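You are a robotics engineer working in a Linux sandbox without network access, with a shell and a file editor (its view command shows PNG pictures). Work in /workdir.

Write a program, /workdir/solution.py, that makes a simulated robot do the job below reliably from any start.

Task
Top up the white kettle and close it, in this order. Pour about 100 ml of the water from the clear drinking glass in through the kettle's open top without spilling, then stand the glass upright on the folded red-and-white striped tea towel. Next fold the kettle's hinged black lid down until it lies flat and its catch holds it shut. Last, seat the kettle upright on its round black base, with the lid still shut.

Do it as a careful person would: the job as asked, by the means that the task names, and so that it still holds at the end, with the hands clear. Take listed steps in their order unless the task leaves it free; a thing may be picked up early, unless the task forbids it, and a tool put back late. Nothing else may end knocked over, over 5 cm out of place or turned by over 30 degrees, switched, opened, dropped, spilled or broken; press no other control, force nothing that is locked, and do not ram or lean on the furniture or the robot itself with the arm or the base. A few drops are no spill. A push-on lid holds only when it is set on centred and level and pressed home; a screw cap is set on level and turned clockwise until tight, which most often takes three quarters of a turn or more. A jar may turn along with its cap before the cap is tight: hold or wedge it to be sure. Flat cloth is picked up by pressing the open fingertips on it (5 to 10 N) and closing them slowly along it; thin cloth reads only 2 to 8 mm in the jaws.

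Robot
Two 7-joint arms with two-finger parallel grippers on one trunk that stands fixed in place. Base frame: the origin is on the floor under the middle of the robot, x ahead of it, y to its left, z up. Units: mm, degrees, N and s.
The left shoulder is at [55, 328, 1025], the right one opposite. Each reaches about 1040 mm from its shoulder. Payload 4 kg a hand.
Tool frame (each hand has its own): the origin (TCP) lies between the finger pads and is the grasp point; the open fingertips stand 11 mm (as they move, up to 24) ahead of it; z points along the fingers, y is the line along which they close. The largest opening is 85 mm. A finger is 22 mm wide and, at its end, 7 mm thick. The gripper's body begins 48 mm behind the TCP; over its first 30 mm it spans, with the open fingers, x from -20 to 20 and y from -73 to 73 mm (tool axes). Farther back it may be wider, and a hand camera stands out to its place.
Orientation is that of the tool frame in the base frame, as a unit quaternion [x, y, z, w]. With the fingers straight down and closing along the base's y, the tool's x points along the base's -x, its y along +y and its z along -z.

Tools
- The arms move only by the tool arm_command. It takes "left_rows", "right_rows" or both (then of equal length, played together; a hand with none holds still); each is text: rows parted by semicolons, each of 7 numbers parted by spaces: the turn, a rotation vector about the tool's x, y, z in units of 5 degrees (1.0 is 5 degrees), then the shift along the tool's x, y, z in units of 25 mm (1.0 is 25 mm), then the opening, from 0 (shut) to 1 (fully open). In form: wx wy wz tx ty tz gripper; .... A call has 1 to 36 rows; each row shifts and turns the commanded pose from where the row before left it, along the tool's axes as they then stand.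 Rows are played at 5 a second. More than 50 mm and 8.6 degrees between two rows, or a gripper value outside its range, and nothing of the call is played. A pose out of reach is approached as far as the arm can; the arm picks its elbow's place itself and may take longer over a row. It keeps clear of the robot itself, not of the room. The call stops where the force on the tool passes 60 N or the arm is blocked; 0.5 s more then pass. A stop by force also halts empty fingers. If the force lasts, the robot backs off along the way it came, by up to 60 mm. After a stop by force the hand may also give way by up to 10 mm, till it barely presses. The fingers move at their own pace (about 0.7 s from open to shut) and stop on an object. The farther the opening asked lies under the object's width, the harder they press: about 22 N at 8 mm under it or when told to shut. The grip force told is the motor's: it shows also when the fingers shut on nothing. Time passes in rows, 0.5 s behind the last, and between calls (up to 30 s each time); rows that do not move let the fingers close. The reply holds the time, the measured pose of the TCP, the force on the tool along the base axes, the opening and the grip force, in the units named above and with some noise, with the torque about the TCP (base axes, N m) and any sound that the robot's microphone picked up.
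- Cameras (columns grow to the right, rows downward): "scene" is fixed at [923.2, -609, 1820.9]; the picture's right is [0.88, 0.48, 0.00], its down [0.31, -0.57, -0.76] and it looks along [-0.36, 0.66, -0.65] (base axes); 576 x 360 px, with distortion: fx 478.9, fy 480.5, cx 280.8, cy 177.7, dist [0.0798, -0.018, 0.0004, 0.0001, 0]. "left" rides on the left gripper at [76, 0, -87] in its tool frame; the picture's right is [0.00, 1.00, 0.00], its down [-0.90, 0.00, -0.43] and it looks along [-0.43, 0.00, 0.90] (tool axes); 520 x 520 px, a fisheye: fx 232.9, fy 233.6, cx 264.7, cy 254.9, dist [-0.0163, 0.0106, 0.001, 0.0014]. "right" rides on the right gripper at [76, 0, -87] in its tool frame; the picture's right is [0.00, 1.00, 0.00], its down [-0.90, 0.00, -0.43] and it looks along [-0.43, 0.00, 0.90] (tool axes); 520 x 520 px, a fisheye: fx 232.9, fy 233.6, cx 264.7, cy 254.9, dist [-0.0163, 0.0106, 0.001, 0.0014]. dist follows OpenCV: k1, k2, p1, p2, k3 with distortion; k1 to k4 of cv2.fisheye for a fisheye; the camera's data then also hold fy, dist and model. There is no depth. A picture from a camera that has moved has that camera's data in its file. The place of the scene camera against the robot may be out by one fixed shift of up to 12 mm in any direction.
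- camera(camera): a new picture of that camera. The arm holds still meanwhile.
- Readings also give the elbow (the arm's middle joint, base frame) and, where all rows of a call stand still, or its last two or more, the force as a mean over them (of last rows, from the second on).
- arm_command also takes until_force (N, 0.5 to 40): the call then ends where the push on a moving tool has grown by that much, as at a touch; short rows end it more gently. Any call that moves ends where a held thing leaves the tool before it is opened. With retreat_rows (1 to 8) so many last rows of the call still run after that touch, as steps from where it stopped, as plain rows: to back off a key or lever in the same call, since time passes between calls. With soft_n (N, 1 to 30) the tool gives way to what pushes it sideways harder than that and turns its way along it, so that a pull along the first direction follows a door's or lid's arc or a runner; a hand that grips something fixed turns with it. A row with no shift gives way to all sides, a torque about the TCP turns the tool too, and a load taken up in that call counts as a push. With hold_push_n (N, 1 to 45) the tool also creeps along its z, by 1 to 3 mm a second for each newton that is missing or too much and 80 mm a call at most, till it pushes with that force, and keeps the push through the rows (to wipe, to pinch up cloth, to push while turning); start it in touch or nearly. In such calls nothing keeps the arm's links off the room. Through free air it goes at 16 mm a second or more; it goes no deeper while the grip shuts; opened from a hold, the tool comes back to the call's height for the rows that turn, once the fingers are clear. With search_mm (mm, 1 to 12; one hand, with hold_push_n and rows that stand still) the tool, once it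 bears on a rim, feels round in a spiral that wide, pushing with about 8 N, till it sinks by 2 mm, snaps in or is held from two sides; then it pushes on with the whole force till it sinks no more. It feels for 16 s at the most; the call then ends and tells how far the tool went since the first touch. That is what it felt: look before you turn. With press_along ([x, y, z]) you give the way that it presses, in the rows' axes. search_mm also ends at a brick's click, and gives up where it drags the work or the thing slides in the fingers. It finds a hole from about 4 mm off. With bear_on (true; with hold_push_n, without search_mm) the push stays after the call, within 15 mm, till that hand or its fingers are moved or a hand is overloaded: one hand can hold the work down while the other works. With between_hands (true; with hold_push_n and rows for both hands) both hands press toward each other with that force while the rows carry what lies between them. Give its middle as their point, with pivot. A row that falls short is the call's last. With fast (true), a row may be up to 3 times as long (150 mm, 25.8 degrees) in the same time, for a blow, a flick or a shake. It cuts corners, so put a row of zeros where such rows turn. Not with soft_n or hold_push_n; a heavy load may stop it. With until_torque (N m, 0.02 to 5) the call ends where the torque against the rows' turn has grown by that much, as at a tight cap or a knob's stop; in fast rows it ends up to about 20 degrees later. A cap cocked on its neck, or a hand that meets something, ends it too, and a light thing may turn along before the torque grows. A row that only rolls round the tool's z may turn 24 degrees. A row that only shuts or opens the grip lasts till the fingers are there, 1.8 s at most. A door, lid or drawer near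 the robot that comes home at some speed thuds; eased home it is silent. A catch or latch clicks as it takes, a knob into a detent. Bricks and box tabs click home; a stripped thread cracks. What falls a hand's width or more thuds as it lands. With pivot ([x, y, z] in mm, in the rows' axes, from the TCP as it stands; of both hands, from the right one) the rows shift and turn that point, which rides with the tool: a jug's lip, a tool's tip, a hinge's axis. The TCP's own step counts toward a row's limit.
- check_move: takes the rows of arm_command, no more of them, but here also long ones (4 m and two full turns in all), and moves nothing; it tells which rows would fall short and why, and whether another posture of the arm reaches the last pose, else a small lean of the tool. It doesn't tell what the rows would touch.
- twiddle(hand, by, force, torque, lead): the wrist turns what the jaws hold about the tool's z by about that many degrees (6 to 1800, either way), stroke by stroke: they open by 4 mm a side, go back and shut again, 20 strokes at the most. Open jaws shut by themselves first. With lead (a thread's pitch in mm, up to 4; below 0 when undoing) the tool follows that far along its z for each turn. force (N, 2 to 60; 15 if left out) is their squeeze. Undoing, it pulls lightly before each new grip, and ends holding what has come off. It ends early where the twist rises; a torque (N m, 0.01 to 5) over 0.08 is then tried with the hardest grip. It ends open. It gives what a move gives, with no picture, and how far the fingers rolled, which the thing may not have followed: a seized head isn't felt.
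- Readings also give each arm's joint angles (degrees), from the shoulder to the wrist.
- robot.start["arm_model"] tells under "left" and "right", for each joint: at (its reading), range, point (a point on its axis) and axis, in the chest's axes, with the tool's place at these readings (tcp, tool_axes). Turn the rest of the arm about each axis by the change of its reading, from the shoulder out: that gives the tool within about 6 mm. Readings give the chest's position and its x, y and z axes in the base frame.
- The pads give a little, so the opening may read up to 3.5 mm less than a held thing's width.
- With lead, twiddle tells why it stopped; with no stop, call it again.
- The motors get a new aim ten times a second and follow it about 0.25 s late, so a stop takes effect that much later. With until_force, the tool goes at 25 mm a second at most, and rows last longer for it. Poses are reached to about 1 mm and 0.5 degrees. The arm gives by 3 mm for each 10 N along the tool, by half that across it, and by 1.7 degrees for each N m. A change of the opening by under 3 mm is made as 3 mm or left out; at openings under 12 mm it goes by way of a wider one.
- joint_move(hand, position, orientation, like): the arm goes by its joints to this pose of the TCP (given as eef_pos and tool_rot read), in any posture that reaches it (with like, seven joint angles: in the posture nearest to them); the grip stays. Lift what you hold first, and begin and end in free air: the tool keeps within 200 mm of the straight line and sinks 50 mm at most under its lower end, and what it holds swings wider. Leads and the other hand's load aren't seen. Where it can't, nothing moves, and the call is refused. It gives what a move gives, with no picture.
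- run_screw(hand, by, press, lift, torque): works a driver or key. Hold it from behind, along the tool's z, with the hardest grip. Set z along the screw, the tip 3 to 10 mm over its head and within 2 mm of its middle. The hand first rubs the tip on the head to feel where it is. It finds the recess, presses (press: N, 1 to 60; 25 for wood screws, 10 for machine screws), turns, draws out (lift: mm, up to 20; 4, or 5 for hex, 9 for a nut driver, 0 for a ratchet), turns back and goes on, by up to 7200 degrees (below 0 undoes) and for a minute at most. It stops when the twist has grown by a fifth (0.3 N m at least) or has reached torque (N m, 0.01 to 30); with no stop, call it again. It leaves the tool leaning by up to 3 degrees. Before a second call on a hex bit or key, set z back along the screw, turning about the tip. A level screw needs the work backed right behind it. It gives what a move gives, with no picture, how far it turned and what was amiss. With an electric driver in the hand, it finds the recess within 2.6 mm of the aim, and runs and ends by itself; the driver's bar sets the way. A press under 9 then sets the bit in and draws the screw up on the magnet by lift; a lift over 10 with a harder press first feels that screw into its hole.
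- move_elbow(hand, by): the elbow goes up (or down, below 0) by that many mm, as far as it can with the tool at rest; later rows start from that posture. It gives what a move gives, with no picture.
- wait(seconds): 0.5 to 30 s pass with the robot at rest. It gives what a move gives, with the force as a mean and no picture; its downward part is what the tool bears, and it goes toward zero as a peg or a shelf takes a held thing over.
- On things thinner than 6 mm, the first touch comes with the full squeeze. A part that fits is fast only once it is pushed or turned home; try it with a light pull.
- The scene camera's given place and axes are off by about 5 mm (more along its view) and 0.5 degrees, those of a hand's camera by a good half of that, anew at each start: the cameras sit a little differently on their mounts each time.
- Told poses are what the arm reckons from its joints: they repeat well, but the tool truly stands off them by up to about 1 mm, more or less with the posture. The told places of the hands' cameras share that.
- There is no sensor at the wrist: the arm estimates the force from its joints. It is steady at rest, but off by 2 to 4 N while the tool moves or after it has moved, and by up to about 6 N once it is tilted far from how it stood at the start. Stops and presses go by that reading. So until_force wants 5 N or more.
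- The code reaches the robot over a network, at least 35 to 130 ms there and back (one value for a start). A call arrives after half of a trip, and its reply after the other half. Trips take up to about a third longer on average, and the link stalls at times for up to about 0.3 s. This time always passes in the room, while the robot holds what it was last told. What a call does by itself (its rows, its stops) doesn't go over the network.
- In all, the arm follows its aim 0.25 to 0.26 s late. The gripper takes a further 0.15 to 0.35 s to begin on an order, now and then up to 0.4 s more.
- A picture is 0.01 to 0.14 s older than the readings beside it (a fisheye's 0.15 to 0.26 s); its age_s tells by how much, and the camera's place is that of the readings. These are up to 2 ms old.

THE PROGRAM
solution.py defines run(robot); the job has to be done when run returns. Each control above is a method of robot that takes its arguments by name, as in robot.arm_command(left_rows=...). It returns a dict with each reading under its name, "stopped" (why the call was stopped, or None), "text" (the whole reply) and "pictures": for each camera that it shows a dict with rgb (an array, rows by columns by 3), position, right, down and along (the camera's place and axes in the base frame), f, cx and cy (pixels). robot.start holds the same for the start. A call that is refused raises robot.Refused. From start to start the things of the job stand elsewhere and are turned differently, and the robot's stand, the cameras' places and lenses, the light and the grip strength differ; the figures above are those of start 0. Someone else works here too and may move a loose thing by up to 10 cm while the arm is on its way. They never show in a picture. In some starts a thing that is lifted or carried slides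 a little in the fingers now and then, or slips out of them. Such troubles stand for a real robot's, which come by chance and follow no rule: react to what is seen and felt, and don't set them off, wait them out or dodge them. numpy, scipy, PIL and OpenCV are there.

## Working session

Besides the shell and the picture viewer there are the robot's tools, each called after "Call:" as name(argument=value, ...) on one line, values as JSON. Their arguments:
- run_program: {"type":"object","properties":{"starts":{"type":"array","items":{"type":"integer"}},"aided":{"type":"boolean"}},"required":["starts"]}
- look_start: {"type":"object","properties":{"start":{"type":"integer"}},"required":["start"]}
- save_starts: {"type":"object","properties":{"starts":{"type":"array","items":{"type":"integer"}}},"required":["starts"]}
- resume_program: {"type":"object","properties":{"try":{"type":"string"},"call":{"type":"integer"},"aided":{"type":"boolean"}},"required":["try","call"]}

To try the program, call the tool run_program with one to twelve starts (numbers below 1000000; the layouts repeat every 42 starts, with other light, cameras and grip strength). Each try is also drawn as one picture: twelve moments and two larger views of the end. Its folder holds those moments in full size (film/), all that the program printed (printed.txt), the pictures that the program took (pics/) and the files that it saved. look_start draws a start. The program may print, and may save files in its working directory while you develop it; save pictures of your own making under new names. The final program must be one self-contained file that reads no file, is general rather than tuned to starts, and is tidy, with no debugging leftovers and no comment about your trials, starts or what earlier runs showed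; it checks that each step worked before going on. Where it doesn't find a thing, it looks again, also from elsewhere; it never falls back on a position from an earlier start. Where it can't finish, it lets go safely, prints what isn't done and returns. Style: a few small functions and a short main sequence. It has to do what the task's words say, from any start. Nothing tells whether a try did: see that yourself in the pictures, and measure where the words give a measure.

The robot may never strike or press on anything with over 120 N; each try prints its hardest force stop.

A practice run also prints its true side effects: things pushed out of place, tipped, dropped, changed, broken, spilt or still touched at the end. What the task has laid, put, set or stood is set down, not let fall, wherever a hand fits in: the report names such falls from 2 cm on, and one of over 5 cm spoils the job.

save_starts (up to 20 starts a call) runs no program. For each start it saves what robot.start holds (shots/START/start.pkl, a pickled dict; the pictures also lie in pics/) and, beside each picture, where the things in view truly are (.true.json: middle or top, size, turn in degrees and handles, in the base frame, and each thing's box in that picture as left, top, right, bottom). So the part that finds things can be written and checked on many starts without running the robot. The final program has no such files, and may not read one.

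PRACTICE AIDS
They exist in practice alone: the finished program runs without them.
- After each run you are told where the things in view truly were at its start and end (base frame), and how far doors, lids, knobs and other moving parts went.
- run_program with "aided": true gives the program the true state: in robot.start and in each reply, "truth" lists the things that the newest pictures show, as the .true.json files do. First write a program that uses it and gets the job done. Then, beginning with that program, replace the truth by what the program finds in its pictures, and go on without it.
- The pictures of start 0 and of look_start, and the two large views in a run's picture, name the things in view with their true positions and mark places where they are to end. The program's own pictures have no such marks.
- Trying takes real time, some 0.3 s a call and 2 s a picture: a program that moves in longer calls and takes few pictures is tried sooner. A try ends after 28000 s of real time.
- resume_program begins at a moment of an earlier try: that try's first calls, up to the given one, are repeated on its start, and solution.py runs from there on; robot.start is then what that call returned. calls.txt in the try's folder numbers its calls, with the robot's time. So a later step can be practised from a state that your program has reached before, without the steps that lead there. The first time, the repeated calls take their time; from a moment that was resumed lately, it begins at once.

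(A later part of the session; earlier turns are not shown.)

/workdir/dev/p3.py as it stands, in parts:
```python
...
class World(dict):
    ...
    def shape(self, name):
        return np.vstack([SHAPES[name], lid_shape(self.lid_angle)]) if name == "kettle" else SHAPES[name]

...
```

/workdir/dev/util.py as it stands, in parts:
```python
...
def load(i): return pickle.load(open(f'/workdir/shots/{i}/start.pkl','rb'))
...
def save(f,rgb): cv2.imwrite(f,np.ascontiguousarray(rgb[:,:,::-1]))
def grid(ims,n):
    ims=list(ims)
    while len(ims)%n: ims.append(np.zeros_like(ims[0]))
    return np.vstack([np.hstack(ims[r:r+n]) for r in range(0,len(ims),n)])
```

```bash
cd /workdir/dev; cat p3.py
```

```text
# ---------------------------------------------------------------- the things

GLASS_TOP, GLASS_RADIUS = 92.0, 39.0
KETTLE_TOP, MOUTH_RADIUS = 196.0, 61.0
HINGE, LID_OPEN = np.array([63.0, 0.0, 199.0]), 82.0
HANDLE = line([(66, 0, 178), (108, 0, 178), (126, 0, 158), (126, 0, 55), (108, 0, 35), (78, 0, 35)])
TOWEL_TOP, BASE_FLOOR, BASE_TOP, BASE_RADIUS = 17.0, 17.0, 23.0, 89.5
STAR = 11 * np.vstack([np.eye(3), -np.eye(3)])


def lid_frame(angle):
    """The lid's frame in the kettle's; it lies along -x from the hinge."""
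    return pose(HINGE, (0, angle, 0))


def lid_shape(angle):
    lid = lathe((61, 0), (20, 12), (12, 28)) - [61, 0, 0]
    return placed(lid_frame(angle), lid[lid[:, 0] > -110])


MAST = line([(-30, 0, 900), (-30, 0, 1600)], 25)
SWITCH = line([(78, 0, 20), (115, 0, 20)]) @ pose(turn=59 * UP)[:3, :3]
SHAPES = {"kettle": np.vstack([lathe((78, 0), (78, 20), (MOUTH_RADIUS, KETTLE_TOP)),
                               line([(-64, 0, 165), (-81, 0, KETTLE_TOP)]),
                               (np.vstack([HANDLE, SWITCH])[:, None] + STAR).reshape(-1, 3)]),
          "glass": lathe((34, 0), (GLASS_RADIUS + 1, GLASS_TOP)),
          "towel": grid(np.arange(-80, 81, 16), np.arange(-80, 81, 16), [TOWEL_TOP]).reshape(-1, 3),
          "base": lathe((BASE_RADIUS, 0), (BASE_RADIUS, BASE_TOP)),
          "bottle": lathe((31, 0), (31, 130), (18, 165), (18, 188)),
          "tin": lathe((37, 0), (37, 82))}


class World(dict):
    """The pose of each thing by its name, with the walls, the robot's resting parts and the lid's angle."""

    def __init__(self, walls, own_body):
        self.walls, self.own_body, self.lid_angle = walls, own_body, LID_OPEN

    def shape(self, name):
        return np.vstack([SHAPES[name], lid_shape(self.lid_angle)]) if name == "kettle" else SHAPES[name]

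    def but(self, **poses):
        """A copy in which the named things stand elsewhere."""
        other = copy.copy(self)
        other.update(poses)
        return other


# ---------------------------------------------------------------- planning

ENOUGH, LEAST = 25.0, 5.0
SHOULDER_TORQUE = 35.3
LEANS = np.array([0, 20, -20, 40, -40, 60, -60, 80, -80])


def hand_spheres(opening):
    half = opening / 2
    paired = np.array([(0, half + 4, 8, 10), (0, half + 5, -12, 11), (0, half + 10, -35, 15),
                       (0, 30 + 0.55 * half, -62, 21), (0, 14, -105, 36), (50, 22, -162, 28)])
    single = [(0, 0, -70, 22), (76, 0, -97, 26), (0, 0, -140, 40), (0, 0, -180, 40), (0, 0, -220, 40),
              (0, 0, -260, 42), (0, 0, -HAND, 55)]
    return np.vstack([paired, paired * [1, -1, 1, 1], single])


class Room:
    """Tells by how many mm a way keeps clear of the things, the walls and the ends of the arm's reach and strength."""

    def __init__(self, arm, world, without=(), held=None, opening=OPEN):
        self.arm, self.walls, self.spheres = arm, world.walls, hand_spheres(opening)
        name, grip = held or (None, None)
        self.kettle_in_hand = grip[:3, 3] if name == "kettle" else None
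        if held and name not in without:
            load = placed(grip, world.shape(name)[::5 if name == "glass" else 13])
            self.spheres = np.vstack([self.spheres, np.c_[load, np.zeros(len(load))]])
        self.things = cKDTree(np.vstack([world.own_body] + [
            placed(world[other], world.shape(other)) for other in world if other not in (name, *without)]))

    def clearance(self, points):
        walls = np.min(self.walls[1] - points @ self.walls[0].T, -1, initial=np.inf)
        return np.min([self.things.query(points, distance_upper_bound=110)[0], walls], 0)

    def strength(self, poses, elbows):
        """The torque that the second joint has to spare where it bears the kettle, at 20 mm for each N m."""
        if self.kettle_in_hand is None:
            return np.inf
        foot = placed(poses, self.kettle_in_hand[None])
        arms = [(point - self.arm.shoulder)[..., :2] for point in (elbows, wrist_of(poses)[:, None], poses[:, None, :3, 3], foot)]
        moment = sum(weight * arm for weight, arm in zip((19.5, 19.4, 10.4, 15.0), arms)) / 1000
        spare = SHOULDER_TORQUE - np.sum(moment * unit(arms[0]), -1)
        return np.where(foot[..., 2] > WORKTOP + 35, LEAST + 20 * spare, np.inf)

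    def margins(self, poses, leans, by_rows=False):
        """The margin at each pose for each lean. In rows the elbow drifts with the wrist, most if that is straight."""
        wrists = wrist_of(poses)[:, None]
        span = np.linalg.norm(wrists - self.arm.shoulder, axis=-1)
        reach = np.minimum(UPPER_ARM + FOREARM - span, span - 250) + 0 * leans
        if reach.min() < -10:
            return reach
        elbows = self.arm.elbow_for(wrists, leans[..., None])
        bend = np.degrees(np.arccos(np.sum(unit(wrists - elbows) * poses[:, None, :3, 2], -1).clip(-1, 1)))
        limb = np.concatenate([np.linspace(wrists, elbows, 5)[1:], [elbows + by_rows * (wrists - wrists[0])]])
        limb = np.minimum(self.clearance(limb), limb[..., 2] - WORKTOP) - np.reshape([45, 45, 50, 65, 65], (-1, 1, 1))
        centres = placed(poses, self.spheres[:, :3])
        hand = np.minimum(self.clearance(centres), centres[..., 2] - WORKTOP + 15) - self.spheres[:, 3]
        wrist = np.minimum(2 * (115 - bend), 8 + bend if by_rows else np.inf)
        return np.min(np.broadcast_arrays(reach, wrist, limb.min(0), hand.min(1, keepdims=True),
                                          self.strength(poses, elbows)), 0)

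    def scores(self, plan):
        """The plan's least margin for each lean of the elbow."""
        return self.margins(blend(plan, 25, 12), LEANS, by_rows=True).min(0)

    def best_score(self, plans):
        best = -np.inf
        for plan in plans.values():
            if best < ENOUGH:
                best = max(best, self.scores(plan).max())
        return min(best, ENOUGH)

    def detours(self, start, goal):
        """States above and around the ends and the middle of a way."""
        middle = blend([start[0], goal[0]], np.inf, np.inf, 2)[1]
        for place, lean, up in itertools.product((start[0], middle, goal[0]), {start[1], goal[1]}, (0, 80, 170, 270)):
            ahead, out = (heading(bearing(way)) for way in (place[:3, 2], place[:3, 3] - self.arm.shoulder))
            for shift in (0 * out, -110 * ahead, -200 * out, 130 * out):
                yield pose(shift + up * UP) @ place, lean
        for place, swing, up in itertools.product((start, goal), (-40, 40), (0, 170)):
            yield pose(up * UP) @ place[0], place[1] + swing

    def leg(self, start, end):
        """The close poses from one (pose, lean) state to another, with their leans and margins."""
        poses = blend([start[0], end[0]], 25, 5, abs(end[1] - start[1]) / 5)
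        leans = np.linspace(start[1], end[1], len(poses))[:, None]
        return poses, leans, self.margins(poses, leans)

    def route(self, start, joints, plan, lean):
        """The shortest and clearest legs to a plan's start, after which the joints can follow it; None if there are none."""
        arm, goal = self.arm, (plan[0], lean)
        least = min(LEAST, *(self.leg(end, end)[2].min() - 3 for end in (start, goal)))
        states = [start, goal] + [via for via in self.detours(start, goal) if self.leg(via, via)[2].min() > LEAST]
        places = np.array([np.r_[place[:3, 3], wrist_of(place), 3 * lean] for place, lean in states])
        lengths = np.linalg.norm(places[:, None] - places, axis=2) + 60 * (1 - np.eye(len(states)))
        queue, reached, best = [], {}, (np.inf, None)

        def branch(here, cost, joints, legs):
            for there in set(range(1, len(states))) - {here}:
                estimate = cost + lengths[here, there] + lengths[there, 1]
                heapq.heappush(queue, (estimate, len(queue), id(legs), cost, here, there, joints, legs))

        branch(0, 0, joints, [])
        for _ in range(600):
            if not queue or queue[0][0] > 0.8 * best[0]:
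                break
            *_, cost, here, there, joints, legs = heapq.heappop(queue)
            poses, leans, margins = self.leg(states[here], states[there])
            postures = arm.postures(poses, leans, joints)
            cost += lengths[here, there] * (1 + np.mean(np.maximum(2 * ENOUGH - margins, 0) ** 2) / 400)
            node = (there, *np.sign(postures[-1, [1, 5]]))
            if margins.min() > least and arm.allows(postures) and cost < reached.get(node, np.inf):
                reached[node], legs = cost, legs + [(poses[1:], postures[1:])]
                branch(there, cost, postures[-1], legs)
                if there == 1 and cost < best[0] and self.suits(plan, lean, postures[-1]):
                    best = cost, legs
        return best[1]

    def suits(self, plan, lean, joints):
        """Whether the joints can follow the plan. An open, level hand needs its wrist bent upward, to turn its load later."""
        picking = self.arm.opening == OPEN and plan[0][2, 2] > -0.52 and len(plan) > 1
        return not (picking and joints[5] > 0) and self.arm.allows(self.arm.postures(blend(plan, 25, 5), lean, joints))


def ranked(room, plans, start):
    """The keys and leans of the plans that are clear and suit the joints; the clearest and nearest come first."""
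    choices, tried = [], []
    for key, plan in plans.items():
        mm, degrees = apart(start, plan[0])
        for lean, score in zip(LEANS, room.scores(plan)):
            if score > LEAST:
                effort = mm / 150 + degrees / 30 + abs(lean) / 40
                choices.append((min(score, ENOUGH) * (1 - effort / 40) + min(score, 1.5 * ENOUGH) / 10, key, lean))
    for _, key, lean in sorted(choices, key=lambda choice: -choice[0]):
        joints = room.arm.postures(plans[key][0][None], lean, np.zeros(7))[0]
        flipped = joints - [0, 0, 0, 0, np.copysign(180, joints[4]), 2 * joints[5], np.copysign(180, joints[6])]
        if tried.count(key) < 2 and (room.suits(plans[key], lean, joints) or room.suits(plans[key], lean, flipped)):
            tried.append(key)
            yield key, lean


YAWS = range(-180, 180, 10)
PINCH_OPENING, HOOK_OPENING = 38.0, 60.0
GLASS_GRIPS = {15: (55, 6), 30: (32, 5)}


def glass_grip(pitch):
    """The glass's pose in the tool; a steeper hand takes it nearer to its rim."""
    under_rim, short = GLASS_GRIPS[pitch]
    return np.linalg.inv(tool((-short, 0, GLASS_TOP - under_rim), 0, pitch))


def kettle_grip(side):
    """The kettle's pose in the tool: one finger hooks under the handle's bend, the other backs its bar."""
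    return np.linalg.inv(tool((125.5, 14 * side, 121), 90 * side, 10, 50 * side))


def view_plans(target):
    point = target[:3, 3]
    return {(yaw, pitch): [tool(point + rise * UP - back * heading(yaw), yaw, pitch)]
            for yaw in YAWS for pitch, back, rise in ((30, 230, 160), (35, 150, 130), (60, 60, 170))}


def take_plans(world, grip):
    plans = {}
    for yaw in YAWS:
        grasp = pose(world["glass"][:3, 3], yaw * UP) @ np.linalg.inv(grip)
        plans[yaw] = [pose(-80 * heading(yaw) + 10 * UP) @ grasp, grasp, pose(50 * UP) @ grasp]
    return plans


def pouring(world, grip, yaw, side, tilt):
    """The tool's pose with the glass tilted sideways and its lip just past the mouth's middle."""
    toward = heading(yaw + 90 * side)
    height = KETTLE_TOP + np.interp(tilt, [0, 35, 60], [125, 98, 72])
    lip = world["kettle"][:3, 3] + 10 * toward + height * UP
    upright = pose(lip - GLASS_RADIUS * toward - GLASS_TOP * UP, yaw * UP)
    return turned(upright, tilt * np.cross(UP, toward), lip) @ np.linalg.inv(grip)


def pour_plans(world, grip, last_tilt=75):
    plans = {}
    for yaw, side in itertools.product(YAWS, (1, -1)):
        tilts = [pouring(world, grip, yaw, side, tilt) for tilt in np.linspace(0, last_tilt, 4)]
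        plans[yaw, side] = [pose(-110 * heading(yaw) + 10 * UP) @ tilts[0], *tilts]
    return plans


def stand_plans(world, grip):
    plans = {}
    for yaw in YAWS:
        down = pose(world["towel"][:3, 3] + TOWEL_TOP * UP, yaw * UP) @ np.linalg.inv(grip)
        back = -heading(yaw)
        plans[yaw] = [pose(80 * back + 90 * UP) @ down, pose(20 * UP) @ down, down, pose(75 * back + 20 * UP) @ down]
    return plans


def pinch_plans(world, goal):
    """Pinch the kettle's handle or rim, where the hand clears the lid, and slide the kettle to the goal."""
    kettle, hand, lid = world["kettle"], hand_spheres(PINCH_OPENING), cKDTree(lid_shape(world.lid_angle))
    pinches = [tool((120, 0, 165), 180, pitch) for pitch in (20, 40)]
    pinches += [tool((105, 0, 176), yaw, pitch) for yaw, pitch in ((180, 70), (0, 70), (0, 50))]
    for spot, side, pitch in itertools.product((-135, -115, -95, -75, 75, 95, 115, 135), (90, -90), (45, 60, 80)):
        pinches.append(tool(54 * heading(spot) + 5 * heading(spot + side) + (KETTLE_TOP - 12) * UP, spot + side, pitch))
    ways = [(pose(60 * UP) @ pinch, pinch) for pinch in pinches]
    if apart(kettle, goal)[0] < 20:
        bars = [tool((126, 0, 100), yaw, 10) for yaw in range(80, 281, 25)]
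        ways += [(bar @ pose(-60 * UP), bar @ pose(5 * UP)) for bar in bars]
    plans = {}
    for key, (ready, pinch) in enumerate(ways):
        if np.min(lid.query(placed(blend([ready, pinch], 10, 90), hand[:, :3]))[0] - hand[:, 3]) > 8:
            plans[key] = [kettle @ ready, *blend([kettle, goal], 25, 10) @ pinch, goal @ ready]
    return plans


def lid_plans(world):
    """From the side, the shut fingertips follow the back of the lid down, beside its knob."""
    plans = {}
    for side, yaw, pitch in itertools.product((1, -1), (70, 90, 110, 135, 160), (25, 35, 50)):
        def pushing(angle, gap):
            tip = lid_frame(angle) @ [-86, -28 * side, gap, 1]
            return world["kettle"] @ tool(tip[:3], yaw * side, pitch) @ pose(-18 * UP)

        ready = pushing(LID_OPEN, 42)
        arc = [pushing(angle, 18) for angle in np.linspace(LID_OPEN, 12, 7)]
        plans[side, yaw, pitch] = [ready @ pose(-90 * UP), ready, *arc, pushing(0, 18), pushing(0, 78)]
    return plans


def hook_plan(world, side):
    hooked = world["kettle"] @ np.linalg.inv(kettle_grip(side))
    low = pose(-14 * UP) @ hooked
    return [low @ pose(-70 * UP), low, hooked, pose(95 * UP) @ hooked]


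def seat_plans(arm, world, grip, short):
    """Come down short of a base that is too far off for the arm's strength, and go on just over its rim."""
    base, plans = world["base"][:3, 3], {}
    inward = short * heading(bearing(arm.shoulder - base))
    for yaw in range(-180, 180, 5):
        seated = pose(base + BASE_FLOOR * UP, yaw * UP) @ np.linalg.inv(grip)
        plans[yaw] = [pose(shift) @ seated for shift in (inward + 85 * UP, inward + 14 * UP, 14 * UP, 0 * UP)]
    return plans


def seat_score(arm, world, grip):
    """How well the kettle can be seated with that grip, and how far short of the base it then comes down."""
    room = Room(arm, world, ("base",), ("kettle", grip), HOOK_OPENING)
    scores = {short: room.best_score(seat_plans(arm, world, grip, short)) for short in (0, 15, 30, 45, 60)}
    return max((min(score, 20) - short / 2 - 50 * (score < 3 * LEAST), short) for short, score in scores.items())


def hook_score(arm, world, side):
    return Room(arm, world, ("kettle",), ("kettle", kettle_grip(side))).best_score({side: hook_plan(world, side)})


def lid_score(arm, world):
    return Room(arm, world, ("kettle",), opening=0).best_score(lid_plans(world)) if world.lid_angle else ENOUGH


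def pour_score(arm, world, pitch):
    grip = glass_grip(pitch)
    return Room(arm, world, (), ("glass", grip), 76).best_score(pour_plans(world, grip))


def glass_score(arm, world, pitch):
    """How well the glass can be taken and stood with the hand at that pitch."""
    room, grip = Room(arm, world, ("glass", "towel")), glass_grip(pitch)
    return min(room.best_score(take_plans(world, grip)), room.best_score(stand_plans(world, grip)))


def can_slide(arm, world, stages):
    """Whether the kettle keeps clear of the other things on its way, and can be pinched for each stroke."""
    room = Room(arm, world, ("kettle",), opening=PINCH_OPENING)
    clear = room.clearance(placed(blend(stages, 15, 8), SHAPES["kettle"])).min(1)
    return clear.min() > min(clear[0] - 2, 10) and all(
        room.best_score(pinch_plans(world.but(kettle=start), end)) > 2 * LEAST for start, end in zip(stages, stages[1:]))


def next_stroke(arm, world, score):
    """The first stroke toward the place where the kettle scores best, for the least turning and drawing nearer."""
    kettle = world["kettle"]
    best, stroke, inward = score(world), None, (arm.shoulder - kettle[:3, 3]) * [1, 1, 0]
    pulls = [pull for pull in (0, 60, 120, 180) if not pull or np.linalg.norm(inward) - pull > 600]
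    for cost, turn, pull in sorted((4 + abs(turn) / 25 + pull / 30, turn, pull)
                                   for turn in range(-165, 166, 15) for pull in pulls if turn or pull):
        drawn, spun = pose(pull * unit(inward)) @ kettle, kettle @ pose(turn=turn * UP)
        goal = drawn @ pose(turn=turn * UP)
        if ENOUGH - cost > best and (value := score(world.but(kettle=goal)) - cost) > best:
            for way in ([kettle, drawn, goal], [kettle, spun, goal]) if turn and pull else ([kettle, goal],):
                if can_slide(arm, world, stages := blend(way, 75, 61)):
                    best, stroke = value, np.linalg.inv(kettle) @ stages[1]
                    break
    return stroke
```

```bash
cd /workdir/dev; cat p4.py aid.py devw.py mka.sh util.py; cat simall.sh; cat sim.py
```

```text
# ---------------------------------------------------------------- the steps

def survey(robot):
    """Choose the arm, raise it over the worktop and find the walls and the things."""
    middle = worktop_middle(Picture(robot.start["pictures"]["scene"]))
    arm, idle = sorted((Arm(robot, hand) for hand in ("left", "right")),
                       key=lambda arm: np.linalg.norm(arm.shoulder - middle))
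    raised, views, pictures = arm.pose, overview(arm, middle), []
    raised[:3, 3] = arm.shoulder + 300 * heading(bearing(raised[:3, 3] - arm.shoulder)) + 255 * UP
    arm.go([raised])
    arm.unwind(arm.postures(views[0][None], 0, np.zeros(7))[0])
    for view in views:
        arm.go([view])
        pictures.append(arm.look())
    plane = middle + grid(*[np.arange(-600, 600, 2.5)] * 2, [0])[:, :, 0]
    arm.camera_error = camera_error(pictures, plane)
    pictures = [Picture(picture.data, arm.camera_error) for picture in pictures]
    idle_tool, idle_joints = idle.chain(idle.joints)
    own_body = np.vstack([line([*idle_joints[1:], idle_tool[:3, 3]], 25)[:, None] + 5.5 * STAR, MAST[:, None] + 4 * STAR])
    world = World(find_walls(plane, bare_worktop(pictures, plane), arm.shoulder), own_body.reshape(-1, 3))
    find_things(arm, world, pictures, plane)
    footprints = np.vstack([placed(world[name], SHAPES[name]) for name in world])
    world.walls = world.walls[0], np.maximum(world.walls[1], np.max(footprints @ world.walls[0].T, 0) + 2)
    return arm, world


def travel(arm, world, plan, lean):
    """Go to the plan's start; if need be, the empty hand first unwinds its wrist high over the worktop."""
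    room, start = Room(arm, world, (), arm.load, arm.width), (arm.pose, arm.lean)
    legs = room.route(start, arm.joints, plan, lean)
    if not legs and not arm.load:
        yaw = bearing(world["kettle"][:3, 3] + world["towel"][:3, 3] - 2 * arm.shoulder)
        rests = {bend: arm.senses * [yaw, 8, 0, 90, 0, bend, 0] for bend in (-20, 20)}
        for rest in rests.values():
            legs = legs or room.route((arm.chain(rest)[0], 0), rest, plan, lean)
            if legs:
                break
        rising = legs and room.route(start, arm.joints, [arm.chain(rests[np.copysign(20, arm.joints[5])])[0]], 0)
        if not rising:
            print(' cannot', end='')
            return False
        print(' unwind', end='')
        for leg in rising:
            arm.take(*leg)
        arm.unwind(rests[np.copysign(20, arm.joints[5])])
        arm.take([arm.chain(rest)[0]], [rest])
    for leg in legs or ():
        arm.take(*leg)
    print(' cannot' if legs is None else '', end='')
    return legs is not None


def approach(arm, world, name, planner, touching=True, to_hold=None):
    """Go to the start of the best plan and look at the thing from there; plan anew if something has moved."""
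    for _ in range(5):
        plans, room = planner(), Room(arm, world, (name,) * touching, arm.load or to_hold, arm.width)
        for key, lean in itertools.islice(ranked(room, plans, arm.pose), 12):
            if travel(arm, world, plans[key], lean):
                break
        else:
            raise Unfinished(f"there is no clear way to the {name}")
        if room.scores(plans[key])[list(LEANS).index(lean)] < 20 or (arm.load or [''])[0]=='kettle': print(' [%s %s l%d m%.0f]' % (name, key, lean, room.scores(plans[key])[list(LEANS).index(lean)]), end='')
        if locate(arm, world, name) < 12:
            return key, planner()[key]
    raise Unfinished(f"the {name} does not stay in its place")


def inspect(arm, world, name):
    approach(arm, world, name, lambda: view_plans(world[name]), touching=False)


def arrange_kettle(arm, world, score):
    """Slide and turn the kettle, stroke by stroke, if that makes room for the steps to come."""
    for _ in range(8):
        stroke = next_stroke(arm, world, score)
        if stroke is None:
            return
        print(' arrange', np.round([apart(stroke, np.eye(4))[0], turn_of(stroke)[2]]), end='')
        arm.grip(PINCH_OPENING)
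        _, plan = approach(arm, world, "kettle", lambda: pinch_plans(world, world["kettle"] @ stroke))
        arm.follow(plan[:2], 15, until_force=15)
        if apart(arm.pose, plan[1])[0] < 5 and 3 < arm.grip(0) < 28:
            arm.guide(plan[1:-1])
            plan.reverse()
        arm.grip(PINCH_OPENING)
        arm.go(plan[:1], 15)
        locate(arm, world, "kettle")


def take_glass(arm, world):
    unhindered = {pitch: glass_score(arm, world.but(kettle=pose(-1000 * UP)), pitch) for pitch in GLASS_GRIPS}
    pitch = max(GLASS_GRIPS, key=lambda pitch: unhindered[pitch] - pitch / 3)
    arrange_kettle(arm, world, lambda world: min(pour_score(arm, world, pitch),
                                                 ENOUGH + glass_score(arm, world, pitch) - unhindered[pitch]))
    arm.grip(OPEN)
    inspect(arm, world, "glass")
    for _ in range(3):
        _, plan = approach(arm, world, "glass", lambda: take_plans(world, glass_grip(pitch)))
        arm.go(plan[:2], 12)
        arm.load = ("glass", glass_grip(pitch))
        arm.grip(0)
        if arm.holds():
            arm.follow(plan[2:], 6)
            if arm.holds():
                arm.look()
                return
        arm.load = None
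        arm.grip(OPEN)
        arm.go(plan[:1], 15)
    raise Unfinished("the glass cannot be held")


def pour(arm, world):
    (yaw, side), plan = approach(arm, world, "kettle", lambda: pour_plans(world, arm.load[1]), False)
    last_tilt = 68
    tilts = [pouring(world, arm.load[1], yaw, side, tilt) for tilt in np.r_[0:30:6, 30:last_tilt:2, last_tilt]]
    arm.go(tilts[:1], 20)
    arm.follow(tilts[1:6], 20)
    arm.look()
    arm.follow(tilts[6:], 20)
    arm.robot.wait(seconds=2)
    arm.look()
    arm.follow(tilts[:5:-4] + [tilts[5]], 20)
    arm.look()
    arm.follow(tilts[4::-1], 20)
    arm.look()
    arm.go(plan[:1], 20)


def set_down(arm, expected):
    """Lower the tool until it bears at the expected height, or again and again above it."""
    for _ in range(3):
        arm.follow([pose(-8 * UP) @ expected], 3, until_force=8)
        if arm.pose[2, 3] < expected[2, 3] + 3:
            return
    print(' down %.1f' % (arm.pose[2, 3] - expected[2, 3]), end='')


def stand_glass(arm, world):
    _, plan = approach(arm, world, "towel", lambda: stand_plans(world, arm.load[1]))
    arm.go(plan[:2], 15)
    set_down(arm, plan[2])
    world["glass"], arm.load = arm.pose @ arm.load[1], None
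    arm.grip(OPEN)
    arm.go(plan[3:], 12)
    locate(arm, world, "glass")


def best_side(arm, world):
    """Make the kettle ready for shutting and lifting, and tell from which side to hook its handle."""
    seats = {side: seat_score(arm, world, kettle_grip(side))[0] for side in (1, -1)}

    def carry_score(world, side):
        return min(hook_score(arm, world, side), ENOUGH + seats[side] - max(seats.values()))

    print(' seats', np.round(list(seats.values())), end='')
    arrange_kettle(arm, world, lambda world: min(lid_score(arm, world), max(carry_score(world, side) for side in seats)))
    return max(seats, key=lambda side: carry_score(world, side))


def shut_lid(arm, world):
    best_side(arm, world)
    arm.grip(0)
    for _ in range(3):
        _, plan = approach(arm, world, "kettle", lambda: lid_plans(world))
        arm.heard_click = False
        arm.follow(plan[:-2], 12)
        set_down(arm, plan[-2])
        arm.go(plan[-1:])
        if arm.heard_click:
            world.lid_angle = 0
            return
    raise Unfinished("the lid does not stay shut")


def seat_kettle(arm, world):
    arm.grip(OPEN)
    inspect(arm, world, "base")
    side = best_side(arm, world)
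    arm.grip(OPEN)
    inspect(arm, world, "kettle")
    load = ("kettle", kettle_grip(side))
    _, plan = approach(arm, world, "kettle", lambda: {side: hook_plan(world, side)}, to_hold=load)
    arm.go(plan[:2], 12)
    arm.go(plan[2:3], 5)
    arm.grip(HOOK_OPENING)
    arm.load = load
    arm.go(plan[3:], 6)
    locate(arm, world, "kettle")
    short = seat_score(arm, world, arm.load[1])[1]
    print(' short', short, end='')
    yaw, plan = approach(arm, world, "base", lambda: seat_plans(arm, world, arm.load[1], short))
    locate(arm, world, "kettle")
    plan = seat_plans(arm, world, arm.load[1], short)[yaw]
    arm.go(plan[:2], 6)
    for _ in range(5):
        drawn = world["base"][:3, 3].copy()
        locate(arm, world, "base")
        locate(arm, world, "kettle")
        plan = seat_plans(arm, world, arm.load[1], short)[yaw]
        arm.follow(plan[2:3], 3)
        locate(arm, world, "kettle")
        plan = seat_plans(arm, world, arm.load[1], short)[yaw]
        arm.follow([plan[2], pose(-1 * UP) @ plan[3]], 2)
        locate(arm, world, "base")
        off = (world["kettle"] - world["base"])[:3, 3]
        print(' off', off, 'base', (world["base"][:3, 3] - drawn)[:2], 'F%.0f' % arm.read("ft_force")[2], end='')
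        if np.hypot(*off[:2]) < 3.5:
            break
        arm.follow([pose(14 * UP) @ arm.pose], 3)
    world["kettle"], arm.load = arm.pose @ arm.load[1], None
    plan = hook_plan(world, side)
    arm.follow([pose(-5 * UP) @ arm.pose], 3)
    arm.opening = OPEN
    arm.go([plan[1], plan[1], plan[0]], 6)
    locate(arm, world, "kettle")
    inspect(arm, world, "base")


def run(robot):
    arm, world = survey(robot)
    take_glass(arm, world)
    pour(arm, world)
    stand_glass(arm, world)
    shut_lid(arm, world)
    seat_kettle(arm, world)

# ---- dev harness: truth in place of perception, and logging
import pickle,sys,traceback
np.set_printoptions(precision=1,suppress=True,linewidth=200)
LOG=[]; TRACE=[]; TRUTH={}; META={}
class Proxy:
    def __init__(s,robot): s._r=robot; s.start=robot.start; s.Refused=robot.Refused; s.n=0; s.last=robot.start; s.note(robot.start)
    def note(s,r):
        for t in r.get('truth',[]): TRUTH.setdefault(t['name'],{}).update(t)
    def __getattr__(s,name):
        def call(**k):
            r=getattr(s._r,name)(**k); s.n+=1
            if name=='camera':
                s.note(r); st=[f.name for f in traceback.extract_stack()]; st=st[st.index('_run') if '_run' in st else 0:]
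                LOG.append(dict(where=[x for x in st if x in globals() and x not in('run','look')],n=s.n,cam=k['camera'],pic=r['pictures'][k['camera']],truth=r.get('truth'),all=copy.deepcopy(TRUTH),last={a:b for a,b in s.last.items() if a not in('pictures','truth')}))
            elif name!='check_move':
                s.last=r; TRACE.append((s.n,name,{a:b for a,b in r.items() if a not in('pictures','truth')}))
                if 'heard' in r['text']: print(' [%d'%s.n,[l for l in r['text'].split('\n') if 'heard' in l][0][7:40]+']',end='')
            return r
        return call
def find_things(arm,world,pictures,plane):
    arm.robot.camera(camera='scene')
    world.update(true_poses(TRUTH)); n,d=world.walls
    if len(d)==2:
        b,s=(0,1) if np.cross(n[0],n[1])[2]>0 else (1,0); corner=np.linalg.solve(n[:,:2],d)
        for nm,(a,c) in (('bottle',(98,566)),('tin',(76,467))): world[nm]=pose(np.r_[corner,WORKTOP]-a*n[b]-c*n[s])
    META.update(hand=arm.hand,walls=world.walls,err=arm.camera_error,idle=world.own_body,world=dict(world),middle=plane.mean((0,1)))
    print('walls',len(world.walls[1]),end='')
def locate(arm,world,name):
    arm.look(); LOG[-1]['name']=name; LOG[-1]['load']=arm.load; arm.robot.camera(camera='scene'); LOG[-1]['name']=name; LOG[-1]['load']=arm.load
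    old=world[name]; new=true_poses(TRUTH); world.update(new)
    d=np.linalg.norm((old-world[name])[:2,3])
    if d>6 and not(arm.load and arm.load[0]==name) and 'seat_kettle' not in LOG[-1]['where'][-2:]: print(' MOVED',name,(world[name]-old)[:2,3],end='')
    if arm.load and arm.load[0]=='glass':
        slide=(arm.pose@arm.load[1])[2,3]-world['glass'][2,3]
        if abs(slide)>4: print(' SLID %.0f'%slide,end=''); arm.load=('glass',arm.load[1]@pose(-slide*UP)); d=max(d,abs(slide))
    if arm.load and arm.load[0]=='kettle' and name=='kettle':
        g=np.linalg.inv(arm.pose)@world['kettle']; E=np.linalg.inv(arm.load[1])@g; print(' dev%.0f/%.0f'%apart(E,np.eye(4)),end=''); arm.load=('kettle',g)
        if E[2,3]<-40: raise Unfinished('not lifted')
    return d
_real=run
def run(robot):
    try: _real(Proxy(robot))
    except Exception as e: print(' FAILED',repr(e)[:130],[f.name for f in traceback.extract_tb(sys.exc_info()[2])][2:5],end='')
    if 'kettle base' in TRUTH:
        W=true_poses(TRUTH); print(' END',(W['kettle']-W['base'])[:2,3],'z',TRUTH['kettle']['centre'][2]-1025,'tilt',TRUTH['kettle']['tilt'])
    META['trace']=TRACE; META['start']={k:v for k,v in robot.start.items()}
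    pickle.dump((META,LOG),open('log.pkl','wb'))
# dev helpers: true world of a saved start
def true_poses(T):
    W={}
    if 'kettle' in T:
        k=T['kettle']; c=np.array(k['centre'][:2]+[0.])-33*heading(k['yaw']); c[2]=k['foot_top_z'][0] if k['tilt']==0 else k['centre'][2]-98
        W['kettle']=pose(c,k['yaw']*UP); lid=T.get('kettle lid')
        if k['tilt'] and lid and lid['centre'][2]-k['centre'][2]<115:
            d=(np.array(lid['centre'])-k['centre'])@W['kettle'][:3,:3]; ty=np.degrees(np.arctan2(d[0],d[2])-np.arctan2(4.7-33,101)); tx=-np.degrees(np.arctan2(d[1],101))
            K=pose(k['centre'],k['yaw']*UP)@pose(turn=(tx,ty,0)); W['kettle']=K@pose((-33,0,-98))
    for a,b in (('glass','drinking glass'),('towel','folded tea towel'),('base','kettle base'),('bottle','bottle of washing-up liquid'),('tin','empty condensed milk tin')):
        if b in T:
            t=T[b]; c=t.get('centre') or t['top']; W[a]=pose(list(c[:2])+[c[2]-46 if a=='glass' else WORKTOP],t['yaw']*UP*(a=='towel'))
    return W
def idle_points(arm):
    tool_pose,points=arm.chain(arm.joints)
    spine=line([*points[1:],tool_pose[:3,3]],25)
    return np.vstack([spine[:,None]+5.5*STAR,MAST[:,None]+4*STAR]).reshape(-1,3)
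cd /workdir/dev; cat p1.py p2a.py p2b.py p3.py p4.py devw.py aid.py "$@" > ../solution.py; python -m py_compile ../solution.py
import pickle,json,numpy as np,cv2
def load(i): return pickle.load(open(f'/workdir/shots/{i}/start.pkl','rb'))
def truth(i):
    T={}
    for c in ['left','right','scene']:
        for t in json.load(open(f'/workdir/shots/{i}/pics/000_{c}.true.json'))['things']:
            T.setdefault(t['name'],{}).update(t)
    return T
def project(p,P):
    P=np.asarray(P,float)-p['position']
    x,y,z=P@np.array(p['right']),P@np.array(p['down']),P@np.array(p['along'])
    k=p['dist']
    if p['model']=='fisheye':
        r=np.hypot(x,y)+1e-9; t=np.arctan2(r,z); t2=t*t
        s=t*(1+t2*(k[0]+t2*(k[1]+t2*(k[2]+t2*k[3]))))/r
        u,v=x*s,y*s
    else:
        x,y=x/z,y/z; r2=x*x+y*y; s=1+r2*(k[0]+r2*(k[1]+r2*k[4]))
        u=x*s+2*k[2]*x*y+k[3]*(r2+2*x*x); v=y*s+k[2]*(r2+2*y*y)+2*k[3]*x*y
    return np.stack([p['cx']+p['f']*u,p['cy']+p['fy']*v],-1)
def rect(p,xs,ys,z=910):
    X,Y=np.meshgrid(xs,ys,indexing='ij')
    uv=project(p,np.stack([X,Y,np.full_like(X,z,dtype=float)],-1)).astype(np.float32)
    return cv2.remap(p['rgb'],uv[...,0],uv[...,1],cv2.INTER_LINEAR)
def loadpic(f):
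    f=f.replace('.png','').replace('.json','')
    p=json.load(open(f+'.json')); p['rgb']=cv2.imread(f+'.png')[:,:,::-1].copy()
    for k in('position','right','down','along','dist'): p[k]=np.array(p[k],float)
    return p
def save(f,rgb): cv2.imwrite(f,np.ascontiguousarray(rgb[:,:,::-1]))
def grid(ims,n):
    ims=list(ims)
    while len(ims)%n: ims.append(np.zeros_like(ims[0]))
    return np.vstack([np.hstack(ims[r:r+n]) for r in range(0,len(ims),n)])
(python sim.py $(seq $1 2 $2) > o1.txt 2>&1 & python sim.py $(seq $(($1+1)) 2 $2) > o2.txt 2>&1; wait); cat o1.txt o2.txt | sort -n | sed 's/seats \[20 20\] //g; s/arrange/A/g; s/unwind/U/g; s/short 0 //; s/ off [^F]*F-15//g; s/ dev[01]\..//; s/\[ *0\. */[/g;s/\(cannot \)\{3,\}/CANNOT /g' 
# kinematic stand-in for the robot: runs the whole program offline with truth
import sys,time,pickle,io,contextlib
for f in('p1','p2a','p2b','p3','p4','devw'): exec(open(f+'.py').read())
import t9
np.set_printoptions(precision=0,suppress=True,linewidth=200)
class Fake:
    Refused=RuntimeError
    def __init__(s,arm): s.arm=arm; s.start=arm.robot.start; s.q=arm.joints; s.w=85.; s.n=0; s.worst=0
    def reply(s):
        a=s.arm; _,pts=a.chain(s.q); P=s.P; h=a.hand; s.n+=1
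        return {h+'_eef_pos':P[:3,3],h+'_tool_rot':Rotation.from_matrix(P[:3,:3]).as_quat(),h+'_joint angles':s.q,h+'_elbow':pts[3],h+'_gripper_width':s.w,h+'_ft_force':np.array([0,0,-15.]),'stopped':None,'text':'click'}
    def joint_move(s,hand,position,like,orientation):
        like=np.array(like); d=np.abs(like-s.q)
        if s.arm.load:
            P=s.arm.chain((s.q+like)/2)[0]; s.worst=max(s.worst,np.degrees(np.arccos((P@s.arm.load[1])[2,2].clip(-1,1))))
        s.q=like; s.P=pose(position,np.degrees(Rotation.from_quat(orientation).as_rotvec())); return s.reply()
    def wait(s,seconds): return s.reply()
    def arm_command(s,**k):
        a=s.arm; P=a.pose; lean=a.lean; Ps=[]
        for row in k[a.hand+'_rows'].split(';'):
            r=np.array(row.split(),float); P=P@pose(r[3:6]*25,r[:3]*5); Ps.append(P)
        lo,hi=np.transpose(a.model['range']); s.q=a.postures(np.array(Ps),lean,s.q)[-1]; s.P=P
        if np.any(s.q<lo) or np.any(s.q>hi): print(' RANGE',s.q,end='')
        s.w=r[6]*85 if r[6]>0 else 74 if a.load else 9 if sys._getframe(3).f_code.co_name=='arrange_kettle' else 0
        return s.reply()
_g=Arm.guide
def guide(arm,poses):
    w=sys._getframe(1).f_locals['world']; w['kettle']=poses[-1]@np.linalg.inv(poses[0])@w['kettle']; _g(arm,poses)
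Arm.guide=guide
def locate(arm,world,name):
    if arm.load: world[arm.load[0]]=arm.pose@arm.load[1]
    return 0
Arm.look=lambda s:None
for i in map(int,sys.argv[1:]):
    a0,w0=t9.room_of(i%42); arm=Arm(a0.robot,a0.hand); w=World(w0.walls,w0.own_body); w.update(w0); arm.robot=F=Fake(arm); t=time.time(); print(i,end='')
    if i>=42:
        rng=np.random.default_rng(i); nm=('glass','kettle','towel')[i//42%3]
        for _ in range(100):
            m=pose(rng.uniform(50,100)*heading(rng.uniform(0,360)))@w[nm]; pts=placed(m,w.shape(nm)); flat=lambda p:p*[1,1,0]
            if cKDTree(flat(np.vstack([placed(w[o],w.shape(o)) for o in w if o!=nm]))).query(flat(pts))[0].min()>15 and (w.walls[1]-pts@w.walls[0].T).min()>15 and (w.walls[1]-pts@w.walls[0].T)[:,0].max()<610: w[nm]=m; break
    mid=(w['kettle'][:3,3]+w['towel'][:3,3])/2; v=overview(arm,mid)[2]; F.q=arm.postures(v[None],0,np.zeros(7))[0]; F.P=v; arm.reply=F.reply()
    try:
        for step in (take_glass,pour,stand_glass,shut_lid,seat_kettle): step(arm,w); print(' |',end='')
    except Unfinished as e: print(' FAILED',e,end='')
    print(' n%d dev%.1f t%.0f'%(F.n,F.worst,time.time()-t),flush=True)
```

```bash
cd /workdir; ls runs | tr '\n' ' '; ls -la runs/*/log.pkl | awk '{print $5/1e6, $9}' | wc -l; nproc; free -g; cat dev/z8.py; cat dev/sl.py; cat dev/t9.py dev/t10.py
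```

```text
004_start0 005_start3 006_start30 007_start33 008_start33 009_start33 010_start16 011_start0 012_start3 013_start3 014_start32 014_start34 015_start10 015_start17 015_start2 015_start22 015_start29 015_start8 016_start17 016_start8 017_start0 017_start3 018_start0 018_start10 018_start19 018_start2 019_start0 019_start19 019_start2 020_start0 020_start1 020_start2 020_start3 020_start4 020_start5 020_start6 020_start7 020_start8 020_start9 021_start12 021_start15 021_start18 021_start7 022_start0 022_start12 022_start15 022_start21 022_start3 022_start8 023_start12 023_start13 023_start6 023_start8 024_start13 025_start0 025_start10 025_start11 025_start13 025_start31 025_start35 025_start6 025_start8 026_start13 027_start13 028_start13 029_start42 029_start47 029_start50 029_start53 029_start55 029_start66 029_start73 029_start77 030_start119 030_start51 030_start52 030_start64 030_start76 030_start83 030_start84 030_start92 68
2
               total        used        free      shared  buff/cache   available
Mem:               3           0           2           0           1           3
Swap:              0           0           0
import pickle,sys,glob
from util import *
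ims=[]
for d in sorted(glob.glob('/workdir/runs/030*'))[:5]:
    M,L=pickle.load(open(f'{d}/log.pkl','rb'))
    sel=[l for l in L if l['cam']!='scene' and 'take_glass' in l['where'] and 'arrange_kettle' not in l['where']]
    sc=[l for l in L if l['cam']=='scene'][0]
    for l in [L[0],sc]+sel[:3]:
        p=l['pic']; t=sc['all']['drinking glass']; c=np.array(t['centre'])
        if l is sel[2]: c=c+[0,0,50]
        u,v=project(p,c); r=int(np.clip(85*p['f']/np.linalg.norm(c-p['position']),20,200))
        im=cv2.getRectSubPix(p['rgb'],(2*r,2*r),(float(u),float(v))); im=cv2.resize(im,(300,300),interpolation=cv2.INTER_CUBIC)
        ims.append(im)
save('v.png',grid(ims,5))
import sys,pickle,glob,cv2,numpy as np
from util import grid
# sl.py RUNGLOB cam indices ncol scale
run,cam,idx,n,sc=sys.argv[1],sys.argv[2],sys.argv[3],int(sys.argv[4]),float(sys.argv[5])
ims=[]
for d in sorted(glob.glob(f'/workdir/runs/{run}')):
    M,L=pickle.load(open(d+'/log.pkl','rb'))
    L=[l for l in L if (l['cam']=='scene')==(cam=='scene')]
    sel=list(enumerate(L))
    sel=eval('sel['+idx+']') if idx[0] in '0123456789:-' else [s for s in sel if eval(idx,{'w':s[1]['where'],'name':s[1].get('name'),'i':s[0]})]
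    for i,l in sel:
        im=cv2.resize(l['pic']['rgb'][:,:,::-1],None,fx=sc,fy=sc,interpolation=cv2.INTER_CUBIC if sc>1 else cv2.INTER_AREA).copy()
        cv2.putText(im,'%s %d %s %s'%(d.split('start')[-1],i,l['where'][0],l.get('name','')),(2,14),0,0.45,(0,255,255),1); ims.append(im)
cv2.imwrite('/workdir/dev/v.png',grid(ims,n))
import sys,time,pickle
for f in('p1','p2a','p2b','p3','devw'): exec(open(f+'.py').read())
from util import load,truth
np.set_printoptions(precision=0,suppress=True,linewidth=200)
class R: pass
def room_of(i):
    r=R(); r.start=load(i); T=truth(i)
    if 'kettle base' not in T: T['kettle base']={'top':[900,300,927],'yaw':0}
    W=true_poses(T); b=W['base'][:3,3]; th=45 if b[1]>600 else -45 if b[1]<0 else 0
    n=np.array([heading(th),heading(th+90)]); d=np.array([1108.,450.])
    if not th:
        d=np.array([1108.,495.]); 
        if b[1]>355 or W['towel'][1,3]>385: d[1]=545
        if b[0]>975 or i in (5,29): d[0]=1158
    arms=sorted((Arm(r,h) for h in('left','right')),key=lambda a:np.linalg.norm(a.shoulder-W["towel"][:3,3]))
    w=World((n,d),idle_points(arms[1])); w.update(W)
    for nm,(a,c) in (('bottle',(98,566)),('tin',(76,467))): w[nm]=pose(n[0]*(d[0]-a)+n[1]*(d[1]-c)+WORKTOP*UP)
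    w.walls=n,np.maximum(d,np.max(np.vstack([placed(w[k],SHAPES[k]) for k in w])@n.T,0)+2)
    return arms[0],w
if __name__=='__main__':
  for i in map(int,sys.argv[1:]):
    arm,w=room_of(i); t=time.time()
    pitch=max(GLASS_GRIPS,key=lambda p:glass_score(arm,w,p)); gs=glass_score(arm,w,pitch)+pitch/3
    def show(a,b): return np.array([apart(a,b)[0],turn_of(b@np.linalg.inv(a))[2]])
    g=best_place(arm,w,lambda w:pour_score(arm,w,pitch)); m1=show(w['kettle'],g); w=w.but(kettle=g); ps=pour_score(arm,w,pitch)
    w=w.but(glass=pose(17*UP)@w['towel'])
    while arm.strength < 40 and max(seat_score(arm, w, side) for side in (1, -1)) < 2 * LEAST: arm.strength += 0.3
    seats={s:seat_score(arm,w,s) for s in(1,-1)}
    cs=lambda w,s:min(hook_score(arm,w,s),ENOUGH+seats[s]-max(seats.values()))
    g=best_place(arm,w,lambda w:min(lid_score(arm,w),max(cs(w,s) for s in seats))); m2=show(w['kettle'],g); w=w.but(kettle=g)
    s=max(seats,key=lambda s:cs(w,s))
    hp=hook_plan(w,s); ln=Room(arm,w,('kettle',)).score(hp)[1]; room,plans=Room(arm,w,(),('kettle',kettle_grip(s)),64),lift_plans(arm,hp[2]); sc={k:room.margins(blend(plans[k],25,12),ln[None]).min() for k in plans}; k=max(sc,key=lambda k:min(sc[k],20)-k[0]/50)
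    print(i,arm.hand[0],'p%d %.0f'%(pitch,gs),m1,'pour %.0f'%ps,m2,'lid %.0f'%lid_score(arm,w),'side',s,'hook %.0f'%hook_score(arm,w,s),'seats',np.array(list(seats.values())),'%.1f'%arm.strength,'lift',k,'%.0f'%sc[k],'t%.0f'%(time.time()-t),flush=True)
import sys,pickle
for f in('p1','p2a','p2b','p3','devw'): exec(open(f+'.py').read())
np.set_printoptions(precision=0,suppress=True,linewidth=200)
class R: pass
def from_log(d):
    M,L=pickle.load(open(f'/workdir/runs/{d}/log.pkl','rb')); r=R(); r.start=M['start']
    w=World(M['walls'],M['idle']); w.update(M['world']); return Arm(r,M['hand']),w,M,L
if __name__=='__main__':
  import time
  for d in sys.argv[1:]:
    arm,w,M,L=from_log(d); t=time.time(); turn=wanted_turn(arm,w); print(d,turn,'%.1f s'%(time.time()-t))
    if turn: print(ranked(Room(arm,w,('kettle',),opening=38),pinch_plans(w,stroke_of(turn)))[:4],list(pinch_plans(w,10)))
```

```bash
cd /workdir/dev; cat > q.py <<'E'
import pickle,glob
for f in sorted(glob.glob('../runs/*/log.pkl')):
    try:
        M,L=pickle.load(open(f,'rb'))
    except Exception as e: print(f,'ERR'); continue
    s=int(f.split('start')[1].split('/')[0])
    print(f[8:-8],s%42,M.get('hand'),len(L),L[-1]['where'][:1] if L else None, 'trace' in M, end=' | ')
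E
python q.py
```

```text
../runs/015_start10/log.pkl ERR
../runs/015_start17/log.pkl ERR
../runs/015_start2/log.pkl ERR
../runs/015_start22/log.pkl ERR
../runs/015_start8/log.pkl ERR
../runs/016_start17/log.pkl ERR
../runs/016_start8/log.pkl ERR
017_start0 0 left 31 ['shut_lid'] False | 017_start3 3 left 23 ['shut_lid'] False | 018_start0 0 left 29 ['seat_kettle'] False | 018_start10 10 right 33 ['seat_kettle'] False | 018_start19 19 left 4 ['survey'] False | 018_start2 2 left 8 ['turn_kettle'] False | 019_start0 0 left 29 ['stand_glass'] True | 019_start19 19 left 27 ['shut_lid'] True | 019_start2 2 left 35 ['seat_kettle'] True | 020_start0 0 left 29 ['shut_lid'] True | 020_start1 1 left 27 ['seat_kettle'] True | 020_start2 2 left 12 ['turn_kettle'] True | 020_start3 3 left 27 ['seat_kettle'] True | 020_start4 4 left 27 ['seat_kettle'] True | 020_start5 5 left 21 ['shut_lid'] True | 020_start6 6 left 35 ['seat_kettle'] True | 020_start7 7 left 27 ['seat_kettle'] True | 020_start8 8 left 10 ['take_glass'] True | 020_start9 9 left 27 ['pour'] True | 021_start12 12 left 9 ['take_glass'] True | 021_start15 15 left 9 ['take_glass'] True | 021_start18 18 left 9 ['take_glass'] True | 021_start7 7 left 9 ['take_glass'] True | 022_start0 0 left 15 ['pour'] True | 022_start12 12 left 9 ['take_glass'] True | 022_start15 15 left 37 ['seat_kettle'] True | 022_start21 21 left 47 ['seat_kettle'] True | 022_start3 3 left 9 ['take_glass'] True | 022_start8 8 left 15 ['pour'] True | 023_start12 12 left 37 ['seat_kettle'] True | 023_start13 13 left 27 ['seat_kettle'] True | 023_start6 6 left 35 ['seat_kettle'] True | 023_start8 8 left 29 ['seat_kettle'] True | 024_start13 13 left 12 ['_real'] True | 025_start0 0 left 49 ['seat_kettle'] True | 025_start10 10 right 41 ['seat_kettle'] True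 | 025_start11 11 left 25 ['seat_kettle'] True | 025_start13 13 left 33 ['seat_kettle'] True | 025_start31 31 left 33 ['seat_kettle'] True | 025_start35 35 left 41 ['seat_kettle'] True | 025_start6 6 left 41 ['seat_kettle'] True | 025_start8 8 left 29 ['seat_kettle'] True | 026_start13 13 left 12 ['_real'] True | 027_start13 13 left 3 ['_real'] True | 028_start13 13 left 17 ['_real'] True | 029_start42 0 left 49 ['seat_kettle'] True | 029_start47 5 left 53 ['seat_kettle'] True | 029_start50 8 left 75 ['seat_kettle'] True | 029_start53 11 left 10 ['take_glass'] True | 029_start55 13 left 47 ['seat_kettle'] True | 029_start66 24 left 45 ['seat_kettle'] True | 029_start73 31 left 53 ['seat_kettle'] True | 029_start77 35 left 45 ['seat_kettle'] True | 030_start119 35 left 65 ['seat_kettle'] True | 030_start51 9 left 85 ['seat_kettle'] True | 030_start52 10 right 45 ['seat_kettle'] True | 030_start64 22 left 77 ['seat_kettle'] True | 030_start76 34 left 57 ['seat_kettle'] True | 030_start83 41 right 45 ['seat_kettle'] True | 030_start84 0 left 81 ['seat_kettle'] True | 030_start92 8 left 93 ['seat_kettle'] True | 
```

```bash
cd /workdir/dev; cat > v1.py <<'E'
import pickle,sys,glob
from util import *
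ims=[]
for d in sys.argv[1:]:
    M,L=pickle.load(open(f'/workdir/runs/{d}/log.pkl','rb'))
    for l in L[:4]:
        im=l['pic']['rgb']
        if im.shape[0]!=520: im=cv2.resize(im[:,108:468],(520,520),interpolation=cv2.INTER_CUBIC)
        ims.append(im)
save('v.png',grid(ims,4))
E
python v1.py 030_start52 030_start76 029_start47
```

```text
(no output)
```

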